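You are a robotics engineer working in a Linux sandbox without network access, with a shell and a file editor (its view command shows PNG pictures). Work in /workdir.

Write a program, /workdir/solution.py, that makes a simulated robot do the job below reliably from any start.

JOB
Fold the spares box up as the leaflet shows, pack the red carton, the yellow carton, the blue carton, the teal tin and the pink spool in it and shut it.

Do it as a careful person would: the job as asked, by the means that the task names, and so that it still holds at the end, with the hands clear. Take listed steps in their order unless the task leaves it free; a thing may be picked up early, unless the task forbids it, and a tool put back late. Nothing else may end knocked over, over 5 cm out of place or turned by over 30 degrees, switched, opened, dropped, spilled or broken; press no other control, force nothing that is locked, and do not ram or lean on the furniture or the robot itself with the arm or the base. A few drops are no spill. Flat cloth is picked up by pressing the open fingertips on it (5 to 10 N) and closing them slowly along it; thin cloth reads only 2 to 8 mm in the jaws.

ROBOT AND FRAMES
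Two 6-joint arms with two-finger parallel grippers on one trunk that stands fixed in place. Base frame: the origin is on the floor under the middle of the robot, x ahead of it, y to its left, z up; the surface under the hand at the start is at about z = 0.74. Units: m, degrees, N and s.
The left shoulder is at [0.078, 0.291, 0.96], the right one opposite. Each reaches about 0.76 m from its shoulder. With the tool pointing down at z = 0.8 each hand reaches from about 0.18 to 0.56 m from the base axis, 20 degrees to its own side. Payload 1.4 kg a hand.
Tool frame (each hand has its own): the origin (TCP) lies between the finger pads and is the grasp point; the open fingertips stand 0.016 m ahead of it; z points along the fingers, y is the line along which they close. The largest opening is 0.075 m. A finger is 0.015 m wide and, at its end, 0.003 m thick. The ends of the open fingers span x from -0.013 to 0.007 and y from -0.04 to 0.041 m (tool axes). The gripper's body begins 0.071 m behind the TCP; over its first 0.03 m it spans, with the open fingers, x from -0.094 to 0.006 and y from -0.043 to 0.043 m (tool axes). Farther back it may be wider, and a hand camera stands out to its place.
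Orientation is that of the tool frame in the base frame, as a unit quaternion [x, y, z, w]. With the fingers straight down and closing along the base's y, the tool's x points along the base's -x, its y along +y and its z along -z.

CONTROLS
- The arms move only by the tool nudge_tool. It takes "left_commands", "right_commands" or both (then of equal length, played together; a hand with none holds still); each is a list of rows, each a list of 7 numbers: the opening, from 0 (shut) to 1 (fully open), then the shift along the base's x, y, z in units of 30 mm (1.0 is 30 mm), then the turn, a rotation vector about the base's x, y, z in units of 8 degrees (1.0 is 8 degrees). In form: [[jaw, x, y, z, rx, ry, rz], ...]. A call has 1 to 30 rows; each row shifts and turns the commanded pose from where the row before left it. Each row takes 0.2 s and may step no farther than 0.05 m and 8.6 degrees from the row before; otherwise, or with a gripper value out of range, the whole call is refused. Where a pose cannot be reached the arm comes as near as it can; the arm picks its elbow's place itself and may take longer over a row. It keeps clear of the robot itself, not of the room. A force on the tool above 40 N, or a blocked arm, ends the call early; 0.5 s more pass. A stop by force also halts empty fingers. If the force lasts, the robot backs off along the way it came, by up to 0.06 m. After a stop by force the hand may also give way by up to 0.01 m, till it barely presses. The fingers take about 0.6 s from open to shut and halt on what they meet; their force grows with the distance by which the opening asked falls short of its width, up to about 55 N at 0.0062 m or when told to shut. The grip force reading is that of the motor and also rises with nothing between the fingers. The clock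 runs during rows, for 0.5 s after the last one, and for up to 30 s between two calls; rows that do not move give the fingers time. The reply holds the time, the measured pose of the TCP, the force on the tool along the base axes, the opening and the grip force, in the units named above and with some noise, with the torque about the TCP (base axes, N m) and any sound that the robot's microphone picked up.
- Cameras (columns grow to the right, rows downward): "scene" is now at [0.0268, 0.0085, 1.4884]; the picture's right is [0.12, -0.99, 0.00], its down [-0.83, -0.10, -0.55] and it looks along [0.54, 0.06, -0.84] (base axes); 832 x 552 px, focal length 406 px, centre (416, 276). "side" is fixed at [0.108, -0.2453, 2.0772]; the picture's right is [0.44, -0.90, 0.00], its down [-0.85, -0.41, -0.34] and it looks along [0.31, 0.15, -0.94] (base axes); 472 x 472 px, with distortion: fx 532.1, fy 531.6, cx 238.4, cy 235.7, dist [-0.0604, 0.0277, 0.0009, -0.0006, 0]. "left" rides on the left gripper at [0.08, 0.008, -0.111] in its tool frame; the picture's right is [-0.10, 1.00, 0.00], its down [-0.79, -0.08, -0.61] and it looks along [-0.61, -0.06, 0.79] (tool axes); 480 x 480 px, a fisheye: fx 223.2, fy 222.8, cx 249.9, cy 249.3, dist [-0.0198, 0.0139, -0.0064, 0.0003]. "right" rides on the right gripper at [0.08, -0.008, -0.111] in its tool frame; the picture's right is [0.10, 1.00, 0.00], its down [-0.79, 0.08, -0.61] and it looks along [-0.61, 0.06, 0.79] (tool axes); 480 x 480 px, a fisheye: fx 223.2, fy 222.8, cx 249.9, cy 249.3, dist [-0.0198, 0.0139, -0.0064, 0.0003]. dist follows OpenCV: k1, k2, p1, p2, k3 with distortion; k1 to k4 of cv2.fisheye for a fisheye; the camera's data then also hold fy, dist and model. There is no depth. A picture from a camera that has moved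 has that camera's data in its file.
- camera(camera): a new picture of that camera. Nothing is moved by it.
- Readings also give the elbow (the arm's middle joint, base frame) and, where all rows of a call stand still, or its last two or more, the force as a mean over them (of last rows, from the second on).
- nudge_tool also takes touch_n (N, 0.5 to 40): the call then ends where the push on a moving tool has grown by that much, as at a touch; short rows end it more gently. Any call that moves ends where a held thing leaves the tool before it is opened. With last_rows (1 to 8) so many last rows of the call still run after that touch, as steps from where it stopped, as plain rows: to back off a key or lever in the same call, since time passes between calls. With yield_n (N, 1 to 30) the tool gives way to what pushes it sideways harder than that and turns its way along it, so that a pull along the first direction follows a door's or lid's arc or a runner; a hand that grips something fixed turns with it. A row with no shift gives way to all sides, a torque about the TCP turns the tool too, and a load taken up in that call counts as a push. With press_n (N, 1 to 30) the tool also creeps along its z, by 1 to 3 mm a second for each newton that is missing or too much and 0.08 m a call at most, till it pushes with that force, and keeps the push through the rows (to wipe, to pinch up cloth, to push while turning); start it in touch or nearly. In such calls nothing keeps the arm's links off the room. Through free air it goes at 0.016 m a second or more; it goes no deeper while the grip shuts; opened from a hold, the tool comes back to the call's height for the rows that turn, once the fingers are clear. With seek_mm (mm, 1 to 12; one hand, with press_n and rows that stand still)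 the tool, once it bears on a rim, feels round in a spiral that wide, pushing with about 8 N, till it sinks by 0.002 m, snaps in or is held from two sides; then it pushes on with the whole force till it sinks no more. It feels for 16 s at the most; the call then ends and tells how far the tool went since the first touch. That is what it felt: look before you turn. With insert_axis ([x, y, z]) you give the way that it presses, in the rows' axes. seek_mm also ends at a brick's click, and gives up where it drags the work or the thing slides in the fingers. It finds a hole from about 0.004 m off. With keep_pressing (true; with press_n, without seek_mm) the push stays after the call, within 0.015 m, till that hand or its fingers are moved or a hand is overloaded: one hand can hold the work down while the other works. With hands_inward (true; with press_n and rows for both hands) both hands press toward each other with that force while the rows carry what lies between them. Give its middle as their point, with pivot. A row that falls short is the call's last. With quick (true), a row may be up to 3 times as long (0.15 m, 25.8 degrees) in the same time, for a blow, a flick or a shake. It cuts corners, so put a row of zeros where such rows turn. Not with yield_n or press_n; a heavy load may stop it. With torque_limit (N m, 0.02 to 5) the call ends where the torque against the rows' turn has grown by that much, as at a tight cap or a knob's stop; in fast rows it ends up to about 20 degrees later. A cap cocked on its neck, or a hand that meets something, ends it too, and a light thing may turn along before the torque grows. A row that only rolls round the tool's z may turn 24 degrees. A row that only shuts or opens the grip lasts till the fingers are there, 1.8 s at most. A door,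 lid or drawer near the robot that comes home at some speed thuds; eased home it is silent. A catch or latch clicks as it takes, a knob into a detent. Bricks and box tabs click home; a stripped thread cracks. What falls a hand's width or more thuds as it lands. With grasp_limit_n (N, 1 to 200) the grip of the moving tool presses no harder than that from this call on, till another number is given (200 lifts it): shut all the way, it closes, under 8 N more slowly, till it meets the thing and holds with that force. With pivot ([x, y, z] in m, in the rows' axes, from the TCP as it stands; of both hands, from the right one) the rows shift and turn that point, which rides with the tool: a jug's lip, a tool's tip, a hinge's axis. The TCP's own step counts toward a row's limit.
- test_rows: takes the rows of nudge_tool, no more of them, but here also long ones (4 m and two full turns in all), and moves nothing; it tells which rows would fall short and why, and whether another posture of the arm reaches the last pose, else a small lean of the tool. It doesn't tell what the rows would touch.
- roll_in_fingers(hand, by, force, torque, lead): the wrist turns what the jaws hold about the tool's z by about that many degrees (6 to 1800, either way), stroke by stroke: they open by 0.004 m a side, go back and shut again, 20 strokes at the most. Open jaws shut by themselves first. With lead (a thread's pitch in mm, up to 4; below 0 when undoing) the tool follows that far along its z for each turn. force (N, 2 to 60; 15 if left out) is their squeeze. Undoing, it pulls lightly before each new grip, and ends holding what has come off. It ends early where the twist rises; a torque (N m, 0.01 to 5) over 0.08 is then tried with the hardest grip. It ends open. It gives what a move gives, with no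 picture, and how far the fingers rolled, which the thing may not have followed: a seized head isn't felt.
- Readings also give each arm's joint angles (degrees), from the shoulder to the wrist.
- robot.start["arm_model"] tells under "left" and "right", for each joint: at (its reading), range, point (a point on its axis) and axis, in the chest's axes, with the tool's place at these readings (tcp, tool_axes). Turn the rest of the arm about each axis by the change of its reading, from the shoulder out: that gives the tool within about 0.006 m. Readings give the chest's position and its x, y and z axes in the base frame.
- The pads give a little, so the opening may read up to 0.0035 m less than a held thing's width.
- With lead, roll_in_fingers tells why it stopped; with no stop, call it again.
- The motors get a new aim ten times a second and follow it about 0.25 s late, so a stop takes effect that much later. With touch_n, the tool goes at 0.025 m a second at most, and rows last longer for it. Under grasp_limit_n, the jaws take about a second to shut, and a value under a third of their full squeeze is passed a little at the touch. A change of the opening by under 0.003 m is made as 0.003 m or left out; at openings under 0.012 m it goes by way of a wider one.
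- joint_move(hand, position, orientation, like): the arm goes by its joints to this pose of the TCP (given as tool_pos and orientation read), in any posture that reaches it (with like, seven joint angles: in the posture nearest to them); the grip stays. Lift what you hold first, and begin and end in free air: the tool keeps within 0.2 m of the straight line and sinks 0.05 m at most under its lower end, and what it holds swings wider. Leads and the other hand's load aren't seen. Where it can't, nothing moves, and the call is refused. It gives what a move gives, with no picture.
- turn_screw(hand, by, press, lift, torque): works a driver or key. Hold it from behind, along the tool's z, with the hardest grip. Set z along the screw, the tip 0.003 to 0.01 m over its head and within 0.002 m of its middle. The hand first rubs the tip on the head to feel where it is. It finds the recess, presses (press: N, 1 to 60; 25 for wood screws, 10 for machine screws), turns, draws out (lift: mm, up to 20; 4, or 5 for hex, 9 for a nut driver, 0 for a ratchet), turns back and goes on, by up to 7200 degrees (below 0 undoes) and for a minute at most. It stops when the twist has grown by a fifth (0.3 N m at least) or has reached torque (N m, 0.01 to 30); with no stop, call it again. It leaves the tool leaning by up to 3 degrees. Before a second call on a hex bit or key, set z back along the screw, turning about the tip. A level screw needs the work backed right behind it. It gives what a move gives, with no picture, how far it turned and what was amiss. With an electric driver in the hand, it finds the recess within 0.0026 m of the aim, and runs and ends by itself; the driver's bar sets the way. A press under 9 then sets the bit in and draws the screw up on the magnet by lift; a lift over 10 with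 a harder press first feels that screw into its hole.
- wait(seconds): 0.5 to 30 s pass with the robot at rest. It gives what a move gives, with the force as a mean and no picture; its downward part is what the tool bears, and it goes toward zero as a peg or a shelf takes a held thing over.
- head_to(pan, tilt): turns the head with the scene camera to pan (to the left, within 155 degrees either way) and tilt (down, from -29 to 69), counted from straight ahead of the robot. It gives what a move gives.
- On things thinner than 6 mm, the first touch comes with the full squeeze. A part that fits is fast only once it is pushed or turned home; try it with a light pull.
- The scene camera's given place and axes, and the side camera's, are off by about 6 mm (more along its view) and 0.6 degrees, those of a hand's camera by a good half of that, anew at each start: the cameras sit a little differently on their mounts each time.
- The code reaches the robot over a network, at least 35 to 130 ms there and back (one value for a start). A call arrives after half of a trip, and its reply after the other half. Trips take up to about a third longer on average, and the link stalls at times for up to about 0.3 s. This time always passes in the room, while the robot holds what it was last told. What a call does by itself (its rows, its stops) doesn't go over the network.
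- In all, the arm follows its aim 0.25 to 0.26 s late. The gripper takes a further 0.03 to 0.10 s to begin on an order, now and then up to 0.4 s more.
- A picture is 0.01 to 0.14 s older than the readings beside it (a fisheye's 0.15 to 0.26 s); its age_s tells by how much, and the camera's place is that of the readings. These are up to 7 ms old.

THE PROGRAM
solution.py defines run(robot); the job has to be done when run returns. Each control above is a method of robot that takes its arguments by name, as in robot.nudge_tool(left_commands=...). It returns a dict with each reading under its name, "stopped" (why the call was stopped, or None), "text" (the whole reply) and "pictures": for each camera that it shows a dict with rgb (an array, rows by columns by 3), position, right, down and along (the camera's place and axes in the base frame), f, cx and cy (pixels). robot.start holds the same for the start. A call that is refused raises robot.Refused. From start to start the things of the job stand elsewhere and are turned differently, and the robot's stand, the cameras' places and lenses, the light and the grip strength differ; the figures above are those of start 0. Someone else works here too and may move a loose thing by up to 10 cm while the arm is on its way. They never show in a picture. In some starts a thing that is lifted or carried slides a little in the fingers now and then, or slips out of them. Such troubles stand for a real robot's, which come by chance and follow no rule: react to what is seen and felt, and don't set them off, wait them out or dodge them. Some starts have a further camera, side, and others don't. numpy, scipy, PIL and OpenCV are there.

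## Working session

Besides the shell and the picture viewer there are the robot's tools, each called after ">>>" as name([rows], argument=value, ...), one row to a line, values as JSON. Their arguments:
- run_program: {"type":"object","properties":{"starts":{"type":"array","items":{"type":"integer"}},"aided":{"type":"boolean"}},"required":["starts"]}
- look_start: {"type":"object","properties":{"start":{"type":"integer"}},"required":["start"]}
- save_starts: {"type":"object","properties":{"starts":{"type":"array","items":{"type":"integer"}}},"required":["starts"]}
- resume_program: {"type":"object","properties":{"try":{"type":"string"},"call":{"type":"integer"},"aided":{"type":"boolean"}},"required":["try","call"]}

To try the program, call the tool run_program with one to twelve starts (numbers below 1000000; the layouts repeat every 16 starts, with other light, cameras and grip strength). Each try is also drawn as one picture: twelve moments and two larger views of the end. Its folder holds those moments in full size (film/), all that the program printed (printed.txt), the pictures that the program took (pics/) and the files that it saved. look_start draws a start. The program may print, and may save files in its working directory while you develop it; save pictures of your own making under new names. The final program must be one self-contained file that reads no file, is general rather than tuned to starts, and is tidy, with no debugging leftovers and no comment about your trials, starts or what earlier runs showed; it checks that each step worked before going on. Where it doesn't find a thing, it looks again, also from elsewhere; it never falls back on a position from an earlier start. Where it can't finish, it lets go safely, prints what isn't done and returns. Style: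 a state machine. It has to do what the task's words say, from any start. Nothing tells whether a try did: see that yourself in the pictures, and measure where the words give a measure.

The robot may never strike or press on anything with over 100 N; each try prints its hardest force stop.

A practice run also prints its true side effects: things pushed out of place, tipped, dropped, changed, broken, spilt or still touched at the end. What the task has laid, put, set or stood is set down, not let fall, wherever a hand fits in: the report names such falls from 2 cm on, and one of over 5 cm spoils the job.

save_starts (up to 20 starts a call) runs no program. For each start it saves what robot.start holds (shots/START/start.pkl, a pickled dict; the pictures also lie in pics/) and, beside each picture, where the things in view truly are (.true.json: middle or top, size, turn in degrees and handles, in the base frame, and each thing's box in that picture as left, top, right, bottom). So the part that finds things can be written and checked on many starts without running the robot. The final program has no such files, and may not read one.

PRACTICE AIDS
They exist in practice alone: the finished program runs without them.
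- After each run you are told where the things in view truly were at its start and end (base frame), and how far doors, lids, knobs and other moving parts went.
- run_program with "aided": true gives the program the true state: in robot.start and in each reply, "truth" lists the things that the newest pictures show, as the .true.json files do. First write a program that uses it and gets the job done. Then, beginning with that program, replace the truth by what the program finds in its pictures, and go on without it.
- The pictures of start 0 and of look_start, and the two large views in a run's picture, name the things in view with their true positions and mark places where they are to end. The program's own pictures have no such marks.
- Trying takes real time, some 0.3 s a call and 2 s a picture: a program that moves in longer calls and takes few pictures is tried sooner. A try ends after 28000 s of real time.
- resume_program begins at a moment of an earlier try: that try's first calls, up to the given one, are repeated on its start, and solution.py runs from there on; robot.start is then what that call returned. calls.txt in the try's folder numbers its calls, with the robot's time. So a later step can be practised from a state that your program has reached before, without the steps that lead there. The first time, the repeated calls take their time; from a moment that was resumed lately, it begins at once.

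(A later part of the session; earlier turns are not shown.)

```bash
cd /workdir && ls && wc -l src/*.py dev/*.py exp/*.py
```

```text
dev
exp
lg
mk.py
pics
runs
shots
solution.py
src
start0
   80 src/a_geometry.py
   77 src/b_model.py
   45 src/c_picture.py
  215 src/d_fit.py
  158 src/e_arm.py
  108 src/f_rig.py
   57 src/g_job.py
   36 dev/cam.py
   59 dev/harness.py
   32 dev/kin.py
   23 dev/lib0.py
   61 dev/lib1.py
   33 dev/lib2.py
   24 dev/mont.py
   16 dev/t1.py
   15 dev/t2.py
   23 dev/t3.py
   15 dev/t4.py
   20 dev/t5.py
   20 dev/vis.py
   27 exp/e1.py
 1144 total
```

```bash
cd /workdir && cat src/a_geometry.py src/b_model.py src/c_picture.py
```

```text
"""Folds the spares box, packs the five spares in it and shuts it.

Lengths are in millimetres and angles in degrees, except where the robot is addressed.
Box frame: origin on the table under the middle of the box's floor, u (x) toward the far side,
v (y) toward the front wall, z up.
"""
import cv2
import numpy as np
from scipy import ndimage
from scipy.optimize import least_squares
from scipy.spatial.transform import Rotation

X, Y, Z = np.eye(3)
TABLE_Z = 740.0


# ---------------------------------------------------------------- geometry

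def vec(*values):
    return np.array(values, float)


def unit(v):
    v = np.asarray(v, float)
    return v / (np.linalg.norm(v, axis=-1, keepdims=True) + 1e-12)


def sin(degrees):
    return np.sin(np.radians(degrees))


def cos(degrees):
    return np.cos(np.radians(degrees))


def wrap(degrees, period=360.0):
    return (degrees + period / 2) % period - period / 2


def bearing(v):
    return np.degrees(np.arctan2(v[1], v[0]))


def turn(rotvec):
    """Rotation matrix of a rotation vector in degrees."""
    return cv2.Rodrigues(np.radians(np.asarray(rotvec, float)))[0]


def rotvec(matrix):
    return Rotation.from_matrix(matrix[:3, :3]).as_rotvec(degrees=True)


def pose(rotation=np.eye(3), position=(0, 0, 0)):
    result = np.eye(4)
    result[:3, :3], result[:3, 3] = rotation, position
    return result


def inverse(frame):
    return pose(frame[:3, :3].T, -frame[:3, :3].T @ frame[:3, 3])


def apply(frame, points):
    return np.asarray(points, float) @ frame[:3, :3].T + frame[:3, 3]


def about(point, rotation, shift=(0, 0, 0)):
    """The motion that turns about a point by a rotation vector and then shifts."""
    matrix = turn(rotation)
    return pose(matrix, np.asarray(point) - matrix @ point + shift)


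def within(polygon, points, margin=0.0):
    """Which plane points lie in a convex polygon, or less than margin outside it."""
    sides = np.roll(polygon, -1, axis=0) - polygon
    normals = unit(sides[:, ::-1] * [1, -1])
    normals *= np.sign(((polygon - polygon.mean(0)) * normals).sum(1))[:, None]
    return (points @ normals.T - (polygon * normals).sum(1)).max(-1) < margin


# ---------------------------------------------------------------- the blank

CARD = 3.0


class Panel:
    """A rigid piece of the blank, given as it lies flat; it reaches out from its crease."""

    def __init__(self, parent, hinge, outward, corners, kinds):
        self.parent = parent
        self.hinge = vec(*hinge, CARD / 2)
        self.outward = vec(*outward, 0)
        self.axis = np.cross(self.outward, Z)
        self.corners = np.array(corners, float)
        self.kinds = kinds  # a letter for each side: c crease, e cut edge, s slit while flat, - none


def strip(parent, v0, v1, half0, half1, kinds):
    corners = [(-half0, v0), (half0, v0), (half1, v1), (-half1, v1)]
    return Panel(parent, (0, v0), (0, np.sign(v1 - v0)), corners, kinds)


def cut_blank():
    panels = {
        "floor": strip(None, -91.5, 91.5, 101.5, 101.5, "----"),
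        "front": strip("floor", 91.5, 140.5, 103, 103, "cs-s"),
        "top": strip("front", 140.5, 147.5, 99, 99, "c---"),
        "inner": strip("top", 147.5, 194, 98, 98, "ceee"),
        "back": strip("floor", -91.5, -141, 103, 103, "cs-s"),
        "lid": strip("back", -141, -313, 97, 97, "c---"),
        "flap": strip("lid", -313, -352.5, 93, 82, "ceee"),
    }
    for name, s in (("near", -1), ("far", 1)):
        def mirrored(*corners):
            return [(s * u, v) for u, v in corners]
        panels[name + " side"] = Panel(
            "floor", (s * 101.5, 0), (s, 0), mirrored((101.5, -88.5), (101.5, 88.5), (151, 88.5), (151, -88.5)), "c-e-")
        panels[name + " front ear"] = Panel(
            name + " side", (0, 88.5), (0, 1),
            mirrored((104.5, 88.5), (149.5, 88.5), (149.5, 128), (140, 148), (104.5, 148)), "ceees")
        panels[name + " back ear"] = Panel(
            name + " side", (0, -88.5), (0, -1),
            mirrored((104.5, -88.5), (149.5, -88.5), (149.5, -125), (140, -143), (104.5, -143)), "ceees")
        panels[name + " wing"] = Panel(
            "lid", (s * 97, 0), (s, 0), mirrored((97, -303), (97, -146), (122, -161), (139, -190), (139, -288)), "c-eee")
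    return panels


PANELS = cut_blank()
NAMES = list(PANELS)


def panel_frames(angles):
    """For each panel the motion from where it lies flat to where the crease angles put it."""
    frames = {}
    for name, panel in PANELS.items():
        if panel.parent is None:
            frames[name] = np.eye(4)
        elif angles.get(name, 0):
            frames[name] = frames[panel.parent] @ about(panel.hinge, panel.axis * angles[name])
        else:
            frames[name] = frames[panel.parent]
    return frames


def hidden(frames, eye, points):
    """Which points some panel hides from the eye."""
    result = np.zeros(len(points), bool)
    for name, panel in PANELS.items():
        back = inverse(frames[name])
        start, ends = apply(back, eye) - Z * CARD / 2, apply(back, points) - Z * CARD / 2
        beyond = ends[:, 2] * np.sign(start[2]) < -CARD
        share = start[2] / np.where(beyond, start[2] - ends[:, 2], 1)
        result |= beyond & within(panel.corners, (start + share[:, None] * (ends - start))[:, :2], 2.0)
    return result


# ---------------------------------------------------------------- pictures

class Picture:
    """A camera's picture with its lens and its pose as the robot reads it."""

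    def __init__(self, data):
        self.rgb = np.ascontiguousarray(data["rgb"])
        axes = np.array([data["right"], data["down"], data["along"]], float).T
        self.pose = pose(Rotation.from_matrix(axes).as_matrix(), 1000 * np.asarray(data["position"], float))
        self.focal = vec(data["f"], data.get("fy", data["f"]))
        self.centre = vec(data["cx"], data["cy"]) - 0.5
        self.fisheye = data.get("model") == "fisheye"
        self.dist = np.asarray(data.get("dist", np.zeros(5)), float)
        red, green, blue = np.moveaxis(np.log(self.rgb.astype(np.float32) + 4), 2, 0)
        # brightness, yellowness and redness; light and shade add to the first alone
        self.tones = np.dstack([(red + green + blue) / 3, (red + green) / 2 - blue, red - green])

    def pixels(self, points):
        """Where points given in the camera's own frame show."""
        x, y, z = np.moveaxis(points, -1, 0)
        k = self.dist
        if self.fisheye:
            radius = np.hypot(x, y) + 1e-9
            angle = np.arctan2(radius, z)
            gain = angle * np.polyval([k[3], k[2], k[1], k[0], 1], np.minimum(angle, 1.5) ** 2) / radius
            u, v = x * gain, y * gain
        else:
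            a, b = x / np.maximum(z, 1), y / np.maximum(z, 1)
            r2 = a * a + b * b
            gain = np.polyval([k[4], k[1], k[0], 1], r2)
            u = a * gain + 2 * k[2] * a * b + k[3] * (r2 + 2 * a * a)
            v = b * gain + 2 * k[3] * a * b + k[2] * (r2 + 2 * b * b)
        return np.stack([u, v], -1) * self.focal + self.centre

    def shows(self, pixels):
        height, width = self.rgb.shape[:2]
        inside = ((pixels > 3) & (pixels < [width - 4, height - 4])).all(-1)
        return inside & (np.linalg.norm(pixels - self.centre, axis=-1) < 236) if self.fisheye else inside

    def sample(self, pixels, image=None):
        grid = pixels.astype(np.float32).reshape(pixels.shape[0], -1, 2)
        values = cv2.remap(self.tones if image is None else image, grid, None, cv2.INTER_LINEAR)
        return values.reshape(pixels.shape[:-1] + values.shape[2:])
```

```bash
cd /workdir && cat src/e_arm.py src/f_rig.py src/g_job.py
```

```text
# ---------------------------------------------------------------- an arm

OPEN = 75.0
TIP = vec(0, 0, 15.5)
STIFFNESS = vec(80, 80, 80, 10, 10, 10) * 1000 * np.pi / 180  # N mm per degree
JOINTS = [0, 1, 3, 4, 5, 6]


class Goal:
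    """Puts a point of the tool (anchor) at a place, with the tool's axes, its opening and the force it exerts."""

    def __init__(self, place, axes, opening=0.0, anchor=TIP, force=(0, 0, 0)):
        self.place, self.axes, self.opening = np.array(place, float), axes, float(opening)
        self.anchor, self.force = np.array(anchor, float), np.array(force, float)

    @property
    def tool(self):
        return pose(self.axes, self.place - self.axes @ self.anchor)

    def but(self, shift=(0, 0, 0), **changes):
        return Goal(**{**vars(self), "place": self.place + shift, **changes})

    def moved(self, frame):
        rotation = frame[:3, :3]
        return self.but(place=apply(frame, self.place), axes=rotation @ self.axes, force=rotation @ self.force)

    def toward(self, other, share):
        def mix(a, b):
            return a + (b - a) * share
        axes = turn(rotvec(other.axes @ self.axes.T) * share) @ self.axes
        return Goal(mix(self.place, other.place), axes, mix(self.opening, other.opening),
                    mix(self.anchor, other.anchor), mix(self.force, other.force))


class Arm:
    """One arm's kinematics, and the errors that lie between its readings and its true pose."""
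    # joint offsets, turn and shift of the camera on its mount, turn and shift of the whole arm
    ERROR_SPREAD = vec(2, 2, 2, 3, 3, 3, 0.4, 0.4, 0.4, 3, 3, 4, 1, 1, 1, 10, 10, 10)
    WORK_CENTRE = vec(420, -100, TABLE_Z)

    def __init__(self, name, start):
        model = start["arm_model"][name]
        chest = pose(np.array(start["chest axes"], float).T, 1000 * np.array(start["chest position"]))
        self.name = name
        self.zero = np.array(model["at"])[JOINTS]
        self.limits = np.array(model["range"])[JOINTS].T
        self.points = apply(chest, 1000 * np.array(model["point"])[JOINTS])
        self.axes = unit(np.array(model["axis"])[JOINTS]) @ chest[:3, :3].T
        tool_axes = Rotation.from_matrix(np.array(model["tool_axes"]).T).as_matrix()
        self.home = chest @ pose(tool_axes, 1000 * np.array(model["tcp"]))
        self.errors = np.zeros(18)
        self.read(start)
        self.nominal_mount = inverse(self.chain(self.joints)[0]) @ Picture(start["pictures"][name]).pose
        self.aim_here(self.width)

    def chain(self, joints):
        """The tool's pose and each joint's point and axis."""
        rotation, shift = np.eye(3), np.zeros(3)
        points, axes = np.empty((6, 3)), np.empty((6, 3))
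        for i in range(6):
            points[i], axes[i] = rotation @ self.points[i] + shift, rotation @ self.axes[i]
            rotation = rotation @ turn(self.axes[i] * (joints[i] - self.zero[i]))
            shift = points[i] - rotation @ self.points[i]
        return pose(rotation, shift) @ self.home, points, axes

    def solve(self, tool, joints):
        """Joint angles for a tool pose, whatever the limits, and how far they fall short of it."""
        for _ in range(25):
            now, points, axes = self.chain(joints)
            miss = np.r_[tool[:3, 3] - now[:3, 3], 200 * cv2.Rodrigues(tool[:3, :3] @ now[:3, :3].T)[0].ravel()]
            if miss @ miss < 1e-4:
                break
            slopes = np.hstack([np.cross(axes, now[:3, 3] - points), 200 * axes])
            step = np.degrees(np.linalg.solve(slopes @ slopes.T + 20 * np.eye(6), slopes @ miss))
            joints = joints + step * min(1, 25 / np.abs(step).max())
            joints[2] = max(joints[2], 18)
        return joints, np.linalg.norm(miss)

    def read(self, reply):
        def value(key):
            return np.array(reply[f"{self.name}_{key}"], float)
        reading = pose(Rotation.from_quat(value("orientation")).as_matrix(), 1000 * value("tool_pos"))
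        self.joints = self.solve(reading, value("joint angles")[JOINTS])[0]
        self.width, self.grip, self.force = 1000 * float(value("grip_width")), float(value("grip_force")), value("ft_force")

    def aim_here(self, opening):
        """Takes the measured pose as the commanded one."""
        self.aim = self.joints.copy()
        self.goal = Goal(self.at(), self.tool[:3, :3], min(opening, OPEN))

    def true_tool(self, joints, errors):
        return about(self.WORK_CENTRE, errors[12:15], errors[15:]) @ self.chain(joints + errors[:6])[0]

    def mount(self, errors):
        return self.nominal_mount @ pose(turn(errors[6:9]), errors[9:12])

    @property
    def tool(self):
        return self.true_tool(self.joints, self.errors)

    @property
    def camera(self):
        return self.tool @ self.mount(self.errors)

    def at(self, anchor=TIP):
        return apply(self.tool, anchor)

    def posture(self, goal, seed=None):
        """The joint aims for a goal, and by how many degrees they stay clear of the limits."""
        goal = goal.moved(inverse(about(self.WORK_CENTRE, self.errors[12:15], self.errors[15:])))
        if seed is None:
            swing = wrap(bearing(goal.place - self.points[0]) - bearing(self.points[3] - self.points[0]))
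            seed = vec(self.zero[0] + swing * self.axes[0, 2], 45, 85, 30, 90, 0)
        joints, miss = self.solve(goal.tool, seed + self.errors[:6])
        _, points, axes = self.chain(joints)
        aim = joints - self.errors[:6] + np.cross(axes, goal.place - points) @ goal.force / STIFFNESS
        room = min((aim - self.limits[0]).min(), (self.limits[1] - aim).min(), (aim[2] - 24) / 2)
        return aim, room - miss

    def calibrate(self, views, finger_marks):
        """Fits the errors to camera poses seen at some postures and to where the own fingers show."""
        picture, points, pixels, across = finger_marks

        def misfit(errors):
            mount = self.mount(errors)
            parts = [errors / self.ERROR_SPREAD,
                     ((picture.pixels(apply(inverse(mount), points)) - pixels) * across).sum(1) / 0.6]
            for joints, camera in views:
                told, seen = self.true_tool(joints, errors), camera @ inverse(mount)
                below = vec(*seen[:2, 3], TABLE_Z)
                motion = told @ inverse(seen)
                parts += [(apply(motion, below) - below) / 0.7, rotvec(motion) / 0.3]
            return np.concatenate(parts)
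        result = least_squares(misfit, self.errors, loss="soft_l1", f_scale=2.0, x_scale=self.ERROR_SPREAD)
        self.errors = result.x
        return np.sqrt(np.mean(result.fun[18:] ** 2))


def find_fingers(pictures, mount):
    """Points on the open fingers' outline, where a hand's pictures show them, and the outline's normals there."""
    picture = pictures[0]
    red = cv2.GaussianBlur(np.median([p.rgb[..., 0] for p in pictures], axis=0).astype(np.float32), (0, 0), 0.7)
    outline = [(5.7, np.interp(z, (-42.5, -12.6, 13.5), (57.5, 44.3, 40.2)), z) for z in (-36, -28, -20, -6, 0, 5, 10)]
    points = np.array([vec(x, s * y, z) for s in (-1, 1) for x, y, z in outline + [(5.2, 39, 15.5)] * 4])
    outward = np.array([n for s in (-1, 1) for n in [s * Y] * len(outline) + [Z] * 4])

    def show(places):
        return picture.pixels(apply(inverse(mount), places))
    across = unit(show(points + outward) - show(points))
    shifts = np.mgrid[-9:9.1:0.75, -8:8.1:0.5, -9:9.1:0.75].reshape(3, -1).T
    shown = show(points + shifts[:, None])
    contrast = picture.sample(shown + 1.5 * across, red) - picture.sample(shown - 1.5 * across, red)
    pixels = shown[contrast.sum(1).argmax()]
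    offsets = np.arange(-3, 3.1, 0.25)
    rise = np.maximum(np.gradient(picture.sample(pixels[:, None] + across[:, None] * offsets[:, None], red), axis=1), 1e-3) ** 3
    return picture, points, pixels + across * (rise @ offsets / rise.sum(1))[:, None], across


# ---------------------------------------------------------------- the robot

HANDS = ("left", "right")
DECK_EDGE, DECK_TOP = 168.0, 855.0


class Trouble(Exception):
    """A step went wrong."""


def stance(yaw=0.0, pitch=0.0, roll=0.0):
    """Tool axes: straight down with the camera behind, turned by roll, tips swung ahead by pitch, all turned by yaw."""
    return turn(Z * yaw) @ turn(-Y * pitch) @ turn(Z * roll) @ np.diag([-1.0, 1.0, -1.0])


def hand_points(opening):
    """Corners of the hand in the tool frame."""
    w = opening / 2
    half = [(6, w + 3, 15), (-7, w + 3, 15), (6, w + 7, -13), (-33, w + 7, -13), (6, w + 26, -55), (-60, w + 26, -55),
            (-94, w + 10, -48), (8, max(43, w + 26), -75), (-94, 43, -75), (-92, 20, -102), (98, 24, -116), (82, 24, -98),
            (70, 24, -133), (30, 8, -111), (-15, 30, -130), (-15, 30, -190), (-75, 30, -190)]
    return np.array([(x, s * y, z) for x, y, z in half for s in (-1, 1)], float)


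def deck_gap(goal):
    points = apply(goal.tool, hand_points(goal.opening))
    return np.maximum(points[:, 0] - DECK_EDGE, points[:, 2] - DECK_TOP).min()


class Rig:
    """Moves the hands to true poses and takes pictures."""

    def __init__(self, robot):
        self.robot = robot
        self.arms = {hand: Arm(hand, robot.start) for hand in HANDS}
        self.head = 1000 * np.asarray(robot.start["pictures"]["scene"]["position"])
        self.heard = ""

    def call(self, control, **arguments):
        reply = getattr(self.robot, control)(**arguments)
        if "left_tool_pos" in reply:
            for arm in self.arms.values():
                arm.read(reply)
        return reply

    def picture(self, camera):
        return Picture(self.call("camera", camera=camera)["pictures"][camera])

    def face(self, place):
        """Turns the head toward a place."""
        sight = np.asarray(place) - self.head
        tilt = bearing((np.hypot(*sight[:2]), -sight[2]))
        self.call("head_to", pan=float(bearing(sight)), tilt=float(min(tilt, 68)))

    def move(self, paths, speed=120.0, rest=0, free=False, **options):
        """Takes each hand through its goals, at a speed in mm/s: in straight lines or, if free, by its joints."""
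        paths = {hand: path if isinstance(path, list) else [path] for hand, path in paths.items()}
        tracks = {hand: [(self.arms[hand].aim, self.arms[hand].goal)] for hand in paths}
        for leg in range(max(map(len, paths.values()))):
            legs, count = {}, 1
            for hand, path in paths.items():
                (aim, start), end = tracks[hand][-1], path[min(leg, len(path) - 1)]
                end_aim, room = self.arms[hand].posture(end, None if free else aim)
                if room < -0.5:
                    raise Trouble(f"the {hand} hand can't reach its place")
                way = np.linalg.norm(apply(self.arms[hand].chain(end_aim)[0] - self.arms[hand].chain(aim)[0], TIP))
                way = max(way, abs(end.opening - start.opening) / 2, 3.5 * np.abs(end_aim - aim).max(),
                          4.5 * np.linalg.norm(rotvec(end.axes @ start.axes.T)))
                legs[hand], count = (aim, start, end_aim, end), max(count, int(np.ceil(way / (0.2 * speed))))
            for hand, (aim, start, end_aim, end) in legs.items():
                for share in np.arange(1, count + 1) / count:
                    goal = start.toward(end, share)
                    joints = aim + (end_aim - aim) * share
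                    tracks[hand].append((joints if free else self.arms[hand].posture(goal, joints)[0], goal))
        return self.play({hand: track + track[-1:] * rest for hand, track in tracks.items()}, options)

    def rows(self, hand, track):
        arm = self.arms[hand]
        poses = [arm.chain(np.clip(joints, *arm.limits))[0] for joints, _ in track]
        return np.array([[np.clip(goal.opening / OPEN, 0, 1), *(b[:3, 3] - a[:3, 3]) / 30, *rotvec(b @ inverse(a)) / 8]
                         for a, b, (_, goal) in zip(poses, poses[1:], track[1:])])

    def play(self, tracks, options):
        """Sends tracks of joint aims as rows; tells whether they ran to their end."""
        rows = {hand: self.rows(hand, track) for hand, track in tracks.items()}
        steps = np.vstack(list(rows.values()))
        if np.linalg.norm(steps[:, 1:4], axis=1).max() > 1.6 or np.linalg.norm(steps[:, 4:], axis=1).max() > 1.06:
            return self.play({hand: track[:1] + [step for a, b in zip(track, track[1:]) for step in (((a[0] + b[0]) / 2, b[1]), b)]
                              for hand, track in tracks.items()}, options)
        total = len(steps) // len(rows)
        for first in range(0, total, 30):
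            reply = self.call("nudge_tool", **{f"{hand}_commands": rows[hand][first:first + 30].tolist() for hand in rows}, **options)
            self.heard += reply["text"]
            for hand, track in tracks.items():
                arm = self.arms[hand]
                joints, arm.goal = track[min(first + 30, total)]
                arm.aim = np.clip(joints, *arm.limits)
                if reply["stopped"] or f"{hand} hand out of reach" in reply["text"]:
                    arm.aim_here(arm.width if reply["stopped"] and arm.grip < 3 else arm.goal.opening)
            if "out of reach" in reply["text"]:
                raise Trouble("a hand fell short of its way")
            if reply["stopped"]:
                if "touch_n" in options:
                    return False
                raise Trouble(reply["stopped"])
        return True


# ---------------------------------------------------------------- the job

PARKED = {"left": Goal((290, 450, 930), stance(30, 15), OPEN), "right": Goal((230, -570, 950), stance(-55, 20), OPEN)}


class Job:
    def __init__(self, robot):
        self.rig = Rig(robot)
        self.arms = self.rig.arms
        self.box = None
        self.angles = dict.fromkeys(NAMES[1:], 0.0)
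        self.head_error = np.eye(4)

    def survey(self):
        self.rig.move(PARKED, 150, free=True)
        self.rig.face((430, -200, TABLE_Z))
        picture = self.rig.picture("scene")
        box = find_blank(picture)

        def placed(x):
            return box @ about((0, -80, 0), Z * x[0], (x[1], x[2], 0))
        fit = Fit([picture], lambda x: ([inverse(placed(x)) @ picture.pose @ pose(turn(x[3:6]), x[6:])], {}),
                  [1.5, 8, 8, 0.4, 0.4, 0.4, 3, 3, 6])
        self.box, self.head_error = placed(fit.x), pose(turn(fit.x[3:6]), fit.x[6:])

    def viewpoints(self, hand, count):
        """Well spread poses from which a hand's camera sees the flat blank."""
        arm, random, found = self.arms[hand], np.random.default_rng(0), []
        for _ in range(600):
            v = random.uniform(-40, 190) if hand == "left" else random.uniform(-300, 110)
            place = apply(self.box, (random.uniform(-90, 80), v, random.uniform(55, 110)))
            yaw = bearing(place - arm.points[0]) + random.uniform(-50, 50)
            goal = Goal(place, stance(yaw, random.uniform(0, 42), random.uniform(-75, 75)), OPEN)
            joints, room = arm.posture(goal)
            lowest = apply(goal.tool, hand_points(OPEN))[:, 2].min()
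            if room > 8 and deck_gap(goal) > 40 and lowest > TABLE_Z + 50:
                found.append((joints, goal))
            if len(found) == 60:
                break
        chosen = found[:1]
        while len(chosen) < min(count, len(found)):
            chosen.append(max(found, key=lambda a: min(np.linalg.norm((a[0] - b[0]) * [2, 1, 1, 1, 2, 0.7]) for b in chosen)))
        return [goal for _, goal in sorted(chosen, key=lambda a: a[0][5])]

    def calibrate(self):
        for hand, arm in self.arms.items():
            views, pictures = [], []
            for goal in self.viewpoints(hand, 8):
                self.rig.move({hand: goal}, 150, rest=2, free=True)
                pictures.append(self.rig.picture(hand))
                camera, tip = inverse(self.box) @ arm.camera, apply(inverse(self.box), arm.at())
                fit = Fit(pictures[-1:], lambda x: ([about(tip, x[:3], x[3:]) @ camera], {}), [3, 3, 3, 10, 10, 8])
                if fit.share > 0.65 and fit.matched > 40:
                    views.append((arm.joints, self.box @ fit.cameras[0]))
            e = arm.calibrate(views, find_fingers(pictures, arm.nominal_mount))
            log(hand, len(views), e, arm.errors)
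            self.rig.move({hand: PARKED[hand]}, 150, free=True)
```

```bash
cd /workdir && cat dev/harness.py exp/e1.py mk.py lg dev/mont.py
```

```text
# ================= development harness
import pickle, base64, zlib, traceback
np.set_printoptions(precision=1,suppress=True,linewidth=200)
LOG=open('log.txt','w')
def log(*a): print(*a,file=LOG,flush=True)
TN={'right side':'near side','left side':'far side','right front ear':'near front ear','left front ear':'far front ear','right back ear':'near back ear','left back ear':'far back ear','front wall':'front','wall top':'top','inner wall':'inner','back wall':'back','lid':'lid','right lid wing':'near wing','left lid wing':'far wing','lid flap':'flap'}
AB={'near side':'Sn','far side':'Sf','near front ear':'FEn','far front ear':'FEf','near back ear':'BEn','far back ear':'BEf','front':'FW','top':'WT','inner':'IW','back':'BW','lid':'L','near wing':'Wn','far wing':'Wf','flap':'Fl'}
class DEV:
    n=0; out=[]; T={}; cur={}; last=None; job=None; trace=[]
def I(v): return '['+' '.join('%d'%round(x) for x in v)+']'
def tang(n): return [t['now'] for k,t in DEV.T.items() if TN.get(k[11:])==n][0]
def truth():
    b=DEV.cur.get('spares box')
    return ' '.join('%s=%.0f'%(AB[TN[n[11:]]],t['now']) for n,t in sorted(DEV.cur.items()) if 'now' in t and abs(t['now'])>0.9)+(' box%s %d%s'%(I(1000*np.array(b['centre'])-[0,0,741.5]),wrap(b['yaw']+180),' tilt%d'%b['tilt'] if b['tilt'] else '') if b else '')
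def state(tag,*hands):
    j=DEV.job
    log(DEV.n,tag,*['%s%s F%s w%.1f g%.0f'%(h[0].upper(),apply(inverse(j.box),j.arms[h].at(j.arms[h].goal.anchor)),I(j.arms[h].force@j.box[:3,:3]),j.arms[h].width,j.arms[h].grip) for h in hands],truth())
_call=Rig.call
def call(self,control,**kw):
    DEV.n+=1
    r=_call(self,control,**kw)
    if 'truth' in r: DEV.cur={t['name']:t for t in r['truth']}; DEV.T.update(DEV.cur)
    if control=='camera':
        j=DEV.job; c=kw['camera']
        DEV.out.append(dict(r,n=DEV.n,last=DEV.last,box=j.box,angles=dict(j.angles),cam=j.arms[c].camera if c in j.arms else None,head=j.head_error,tools={h:(a.tool,a.width) for h,a in j.arms.items()}))
    else:
        DEV.last=r
        ex=[l for l in r['text'].split('\n') if not l.startswith(('time_s','left_','right_','chest','head','left joints','right joints'))]
        if ex: log('   !',DEV.n,ex)
    return r
Rig.call=call
_play=Rig.play
def play(self,tracks,options):
    r=_play(self,tracks,options)
    for h,t in tracks.items(): DEV.trace.append((h,np.array([x[0] for x in t]),self.arms[h].joints,t[-1][1].force))
    return r
Rig.play=play
def plain(o):
    if isinstance(o,(Goal,Arm)): return ('#obj',type(o).__name__,plain(vars(o)))
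    if isinstance(o,dict): return {k:plain(v) for k,v in o.items()}
    return o
def unplain(o):
    if isinstance(o,tuple) and len(o)==3 and isinstance(o[0],str) and o[0]=='#obj':
        x=object.__new__(globals()[o[1]]); vars(x).update(unplain(o[2])); return x
    if isinstance(o,dict): return {k:unplain(v) for k,v in o.items()}
    return o
def checkpoint(tag):
    pickle.dump(dict(n=DEV.n,T=DEV.T,job=plain({k:v for k,v in vars(DEV.job).items() if k!='rig'}),rig={k:v for k,v in vars(DEV.job.rig).items() if k not in('robot','arms','heard')}),open(f'ck_{DEV.n}.pkl','wb'))
    log('CHECKPOINT',DEV.n,tag,'t=%.0f'%(DEV.last or {}).get('time_s',0))
def run(robot):
    if RESUME:
        s=pickle.loads(zlib.decompress(base64.b64decode(RESUME))); j=object.__new__(Job); vars(j).update(unplain(s['job']))
        j.rig=object.__new__(Rig); vars(j.rig).update(s['rig'],robot=robot,arms=j.arms,heard=''); DEV.n=s['n']; DEV.T=s['T']
    else: j=Job(robot)
    DEV.job=j
    try: main(j)
    except Exception: log(traceback.format_exc()[-700:])
    pickle.dump(DEV.out,open('out.pkl','wb')); pickle.dump(DEV.trace,open('trace.pkl','wb'))
def main(j):
    if not RESUME:
        j.survey(); j.calibrate(); j.rig.face(apply(j.box,(0,0,0))); j.rig.picture('scene'); checkpoint('cal')
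    h='right'; A=j.arms[h]
    def go(tag,g,speed=40,rest=0):
        j.rig.move({h:[x.moved(j.box) for x in (g if isinstance(g,list) else [g])]},speed,rest)
        if tag: state(tag,h)
    sg=np.sign(stance(0,0,90)[0,1])
    def G(u,z,tilt,w,N=0): return Goal((u,0,z),stance(0,tilt,90),w,(0,sg*w/2,15.5),(0,0,-N))
    j.rig.move({h:G(-82,40,3,75).moved(j.box)},150,free=True)
    for N in (8,16):
        go('',G(-82,10,4,75),rest=2)
        go('touch',G(-82,2,4,75))
        go('press',G(-82,3,4,75,N))
        for w in (71,67,63): go('close',G(-82,3,4,w,N),rest=2)
        j.rig.picture(h)
        for t in (2,0,-2,-4,-7,-10,-15):
            go(f't{t}',G(-85,3,t,w,N))
        j.rig.picture(h)
        if tang('near side')>10: break
    else: return
    checkpoint('lifted')
    for t,w in ((25,59),(30,55),(35,50),(40,45)): go(f't{t}',G(-88,3,-t,w,N/2))
    j.rig.picture(h)
    go('open',G(-88,3,-t,75,N/2),rest=2)
    go('up',G(-88,80,-t,75))
    j.rig.call('wait',seconds=10); state('wait')
#!/usr/bin/env python3
# mk.py EXPERIMENT.py [RUNPREFIX CALL]  -> solution.py = src + harness + experiment (defines main(j))
import sys,glob,base64,zlib
s=''.join(open(f).read() for f in sorted(glob.glob('/workdir/src/*.py')))+open('/workdir/dev/harness.py').read()+open(sys.argv[1]).read()
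r=None
if len(sys.argv)>2: r=base64.b64encode(zlib.compress(open(glob.glob(f'/workdir/runs/{sys.argv[2]}*/ck_{sys.argv[3]}.pkl')[0],'rb').read())).decode()
open('/workdir/solution.py','w').write(s+f'\nRESUME={r!r}\n'); compile(s,'s','exec')
#!/bin/bash
n=$(ls /workdir/runs | tail -1 | cut -c1-3); for d in /workdir/runs/${1:-$n}*; do echo "== $(basename $d)"; cat $d/log.txt; done
# usage: mont.py [rNNN] [sSIZE] [indices into the run's shots]
import sys,glob,numpy as np,cv2
sys.path.insert(0,'/workdir/dev')
from cam import *
a=sys.argv[1:]
run=sorted(glob.glob('/workdir/runs/*'))[-1]
if a and a[0].startswith('r'): run=glob.glob('/workdir/runs/%03d*'%int(a.pop(0)[1:]))[0]
S=400
if a and a[0].startswith('s'): S=int(a.pop(0)[1:])
out=pickle.load(open(run+'/out.pkl','rb'))
ims=[];ctr=[0.44,-0.16,0.76]
for i in (map(int,a) if a else range(len(out))):
    r=out[i]; (f,c),=r['pictures'].items(); im=c['rgb']
    for t in r.get('truth',[]):
        if t['name']=='spares box': ctr=np.array(t['centre'])+[0,0,.04]
    if f in('scene','side'):
        p=proj(c,ctr); h=0.25*c['f']/np.linalg.norm(np.array(ctr)-c['position']); k=2*h/S
        im=cv2.warpAffine(im,np.array([[k,0,p[0]-h],[0,k,p[1]-h]]),(S,S),flags=cv2.INTER_CUBIC|cv2.WARP_INVERSE_MAP)
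    else: im=cv2.resize(np.ascontiguousarray(im[::-1,::-1][80:,30:430]),(S,S),interpolation=cv2.INTER_CUBIC)
    im=(255*(im/255.)**0.8).astype(np.uint8)
    cv2.putText(im,f'{i} {f}',(3,14),0,0.5,(0,255,255),1); ims.append(im)
n=min(len(ims),1600//S)
while len(ims)%n: ims.append(ims[0]*0)
Image.fromarray(np.vstack([np.hstack(ims[i:i+n]) for i in range(0,len(ims),n)])).save('/tmp/a.png')
```

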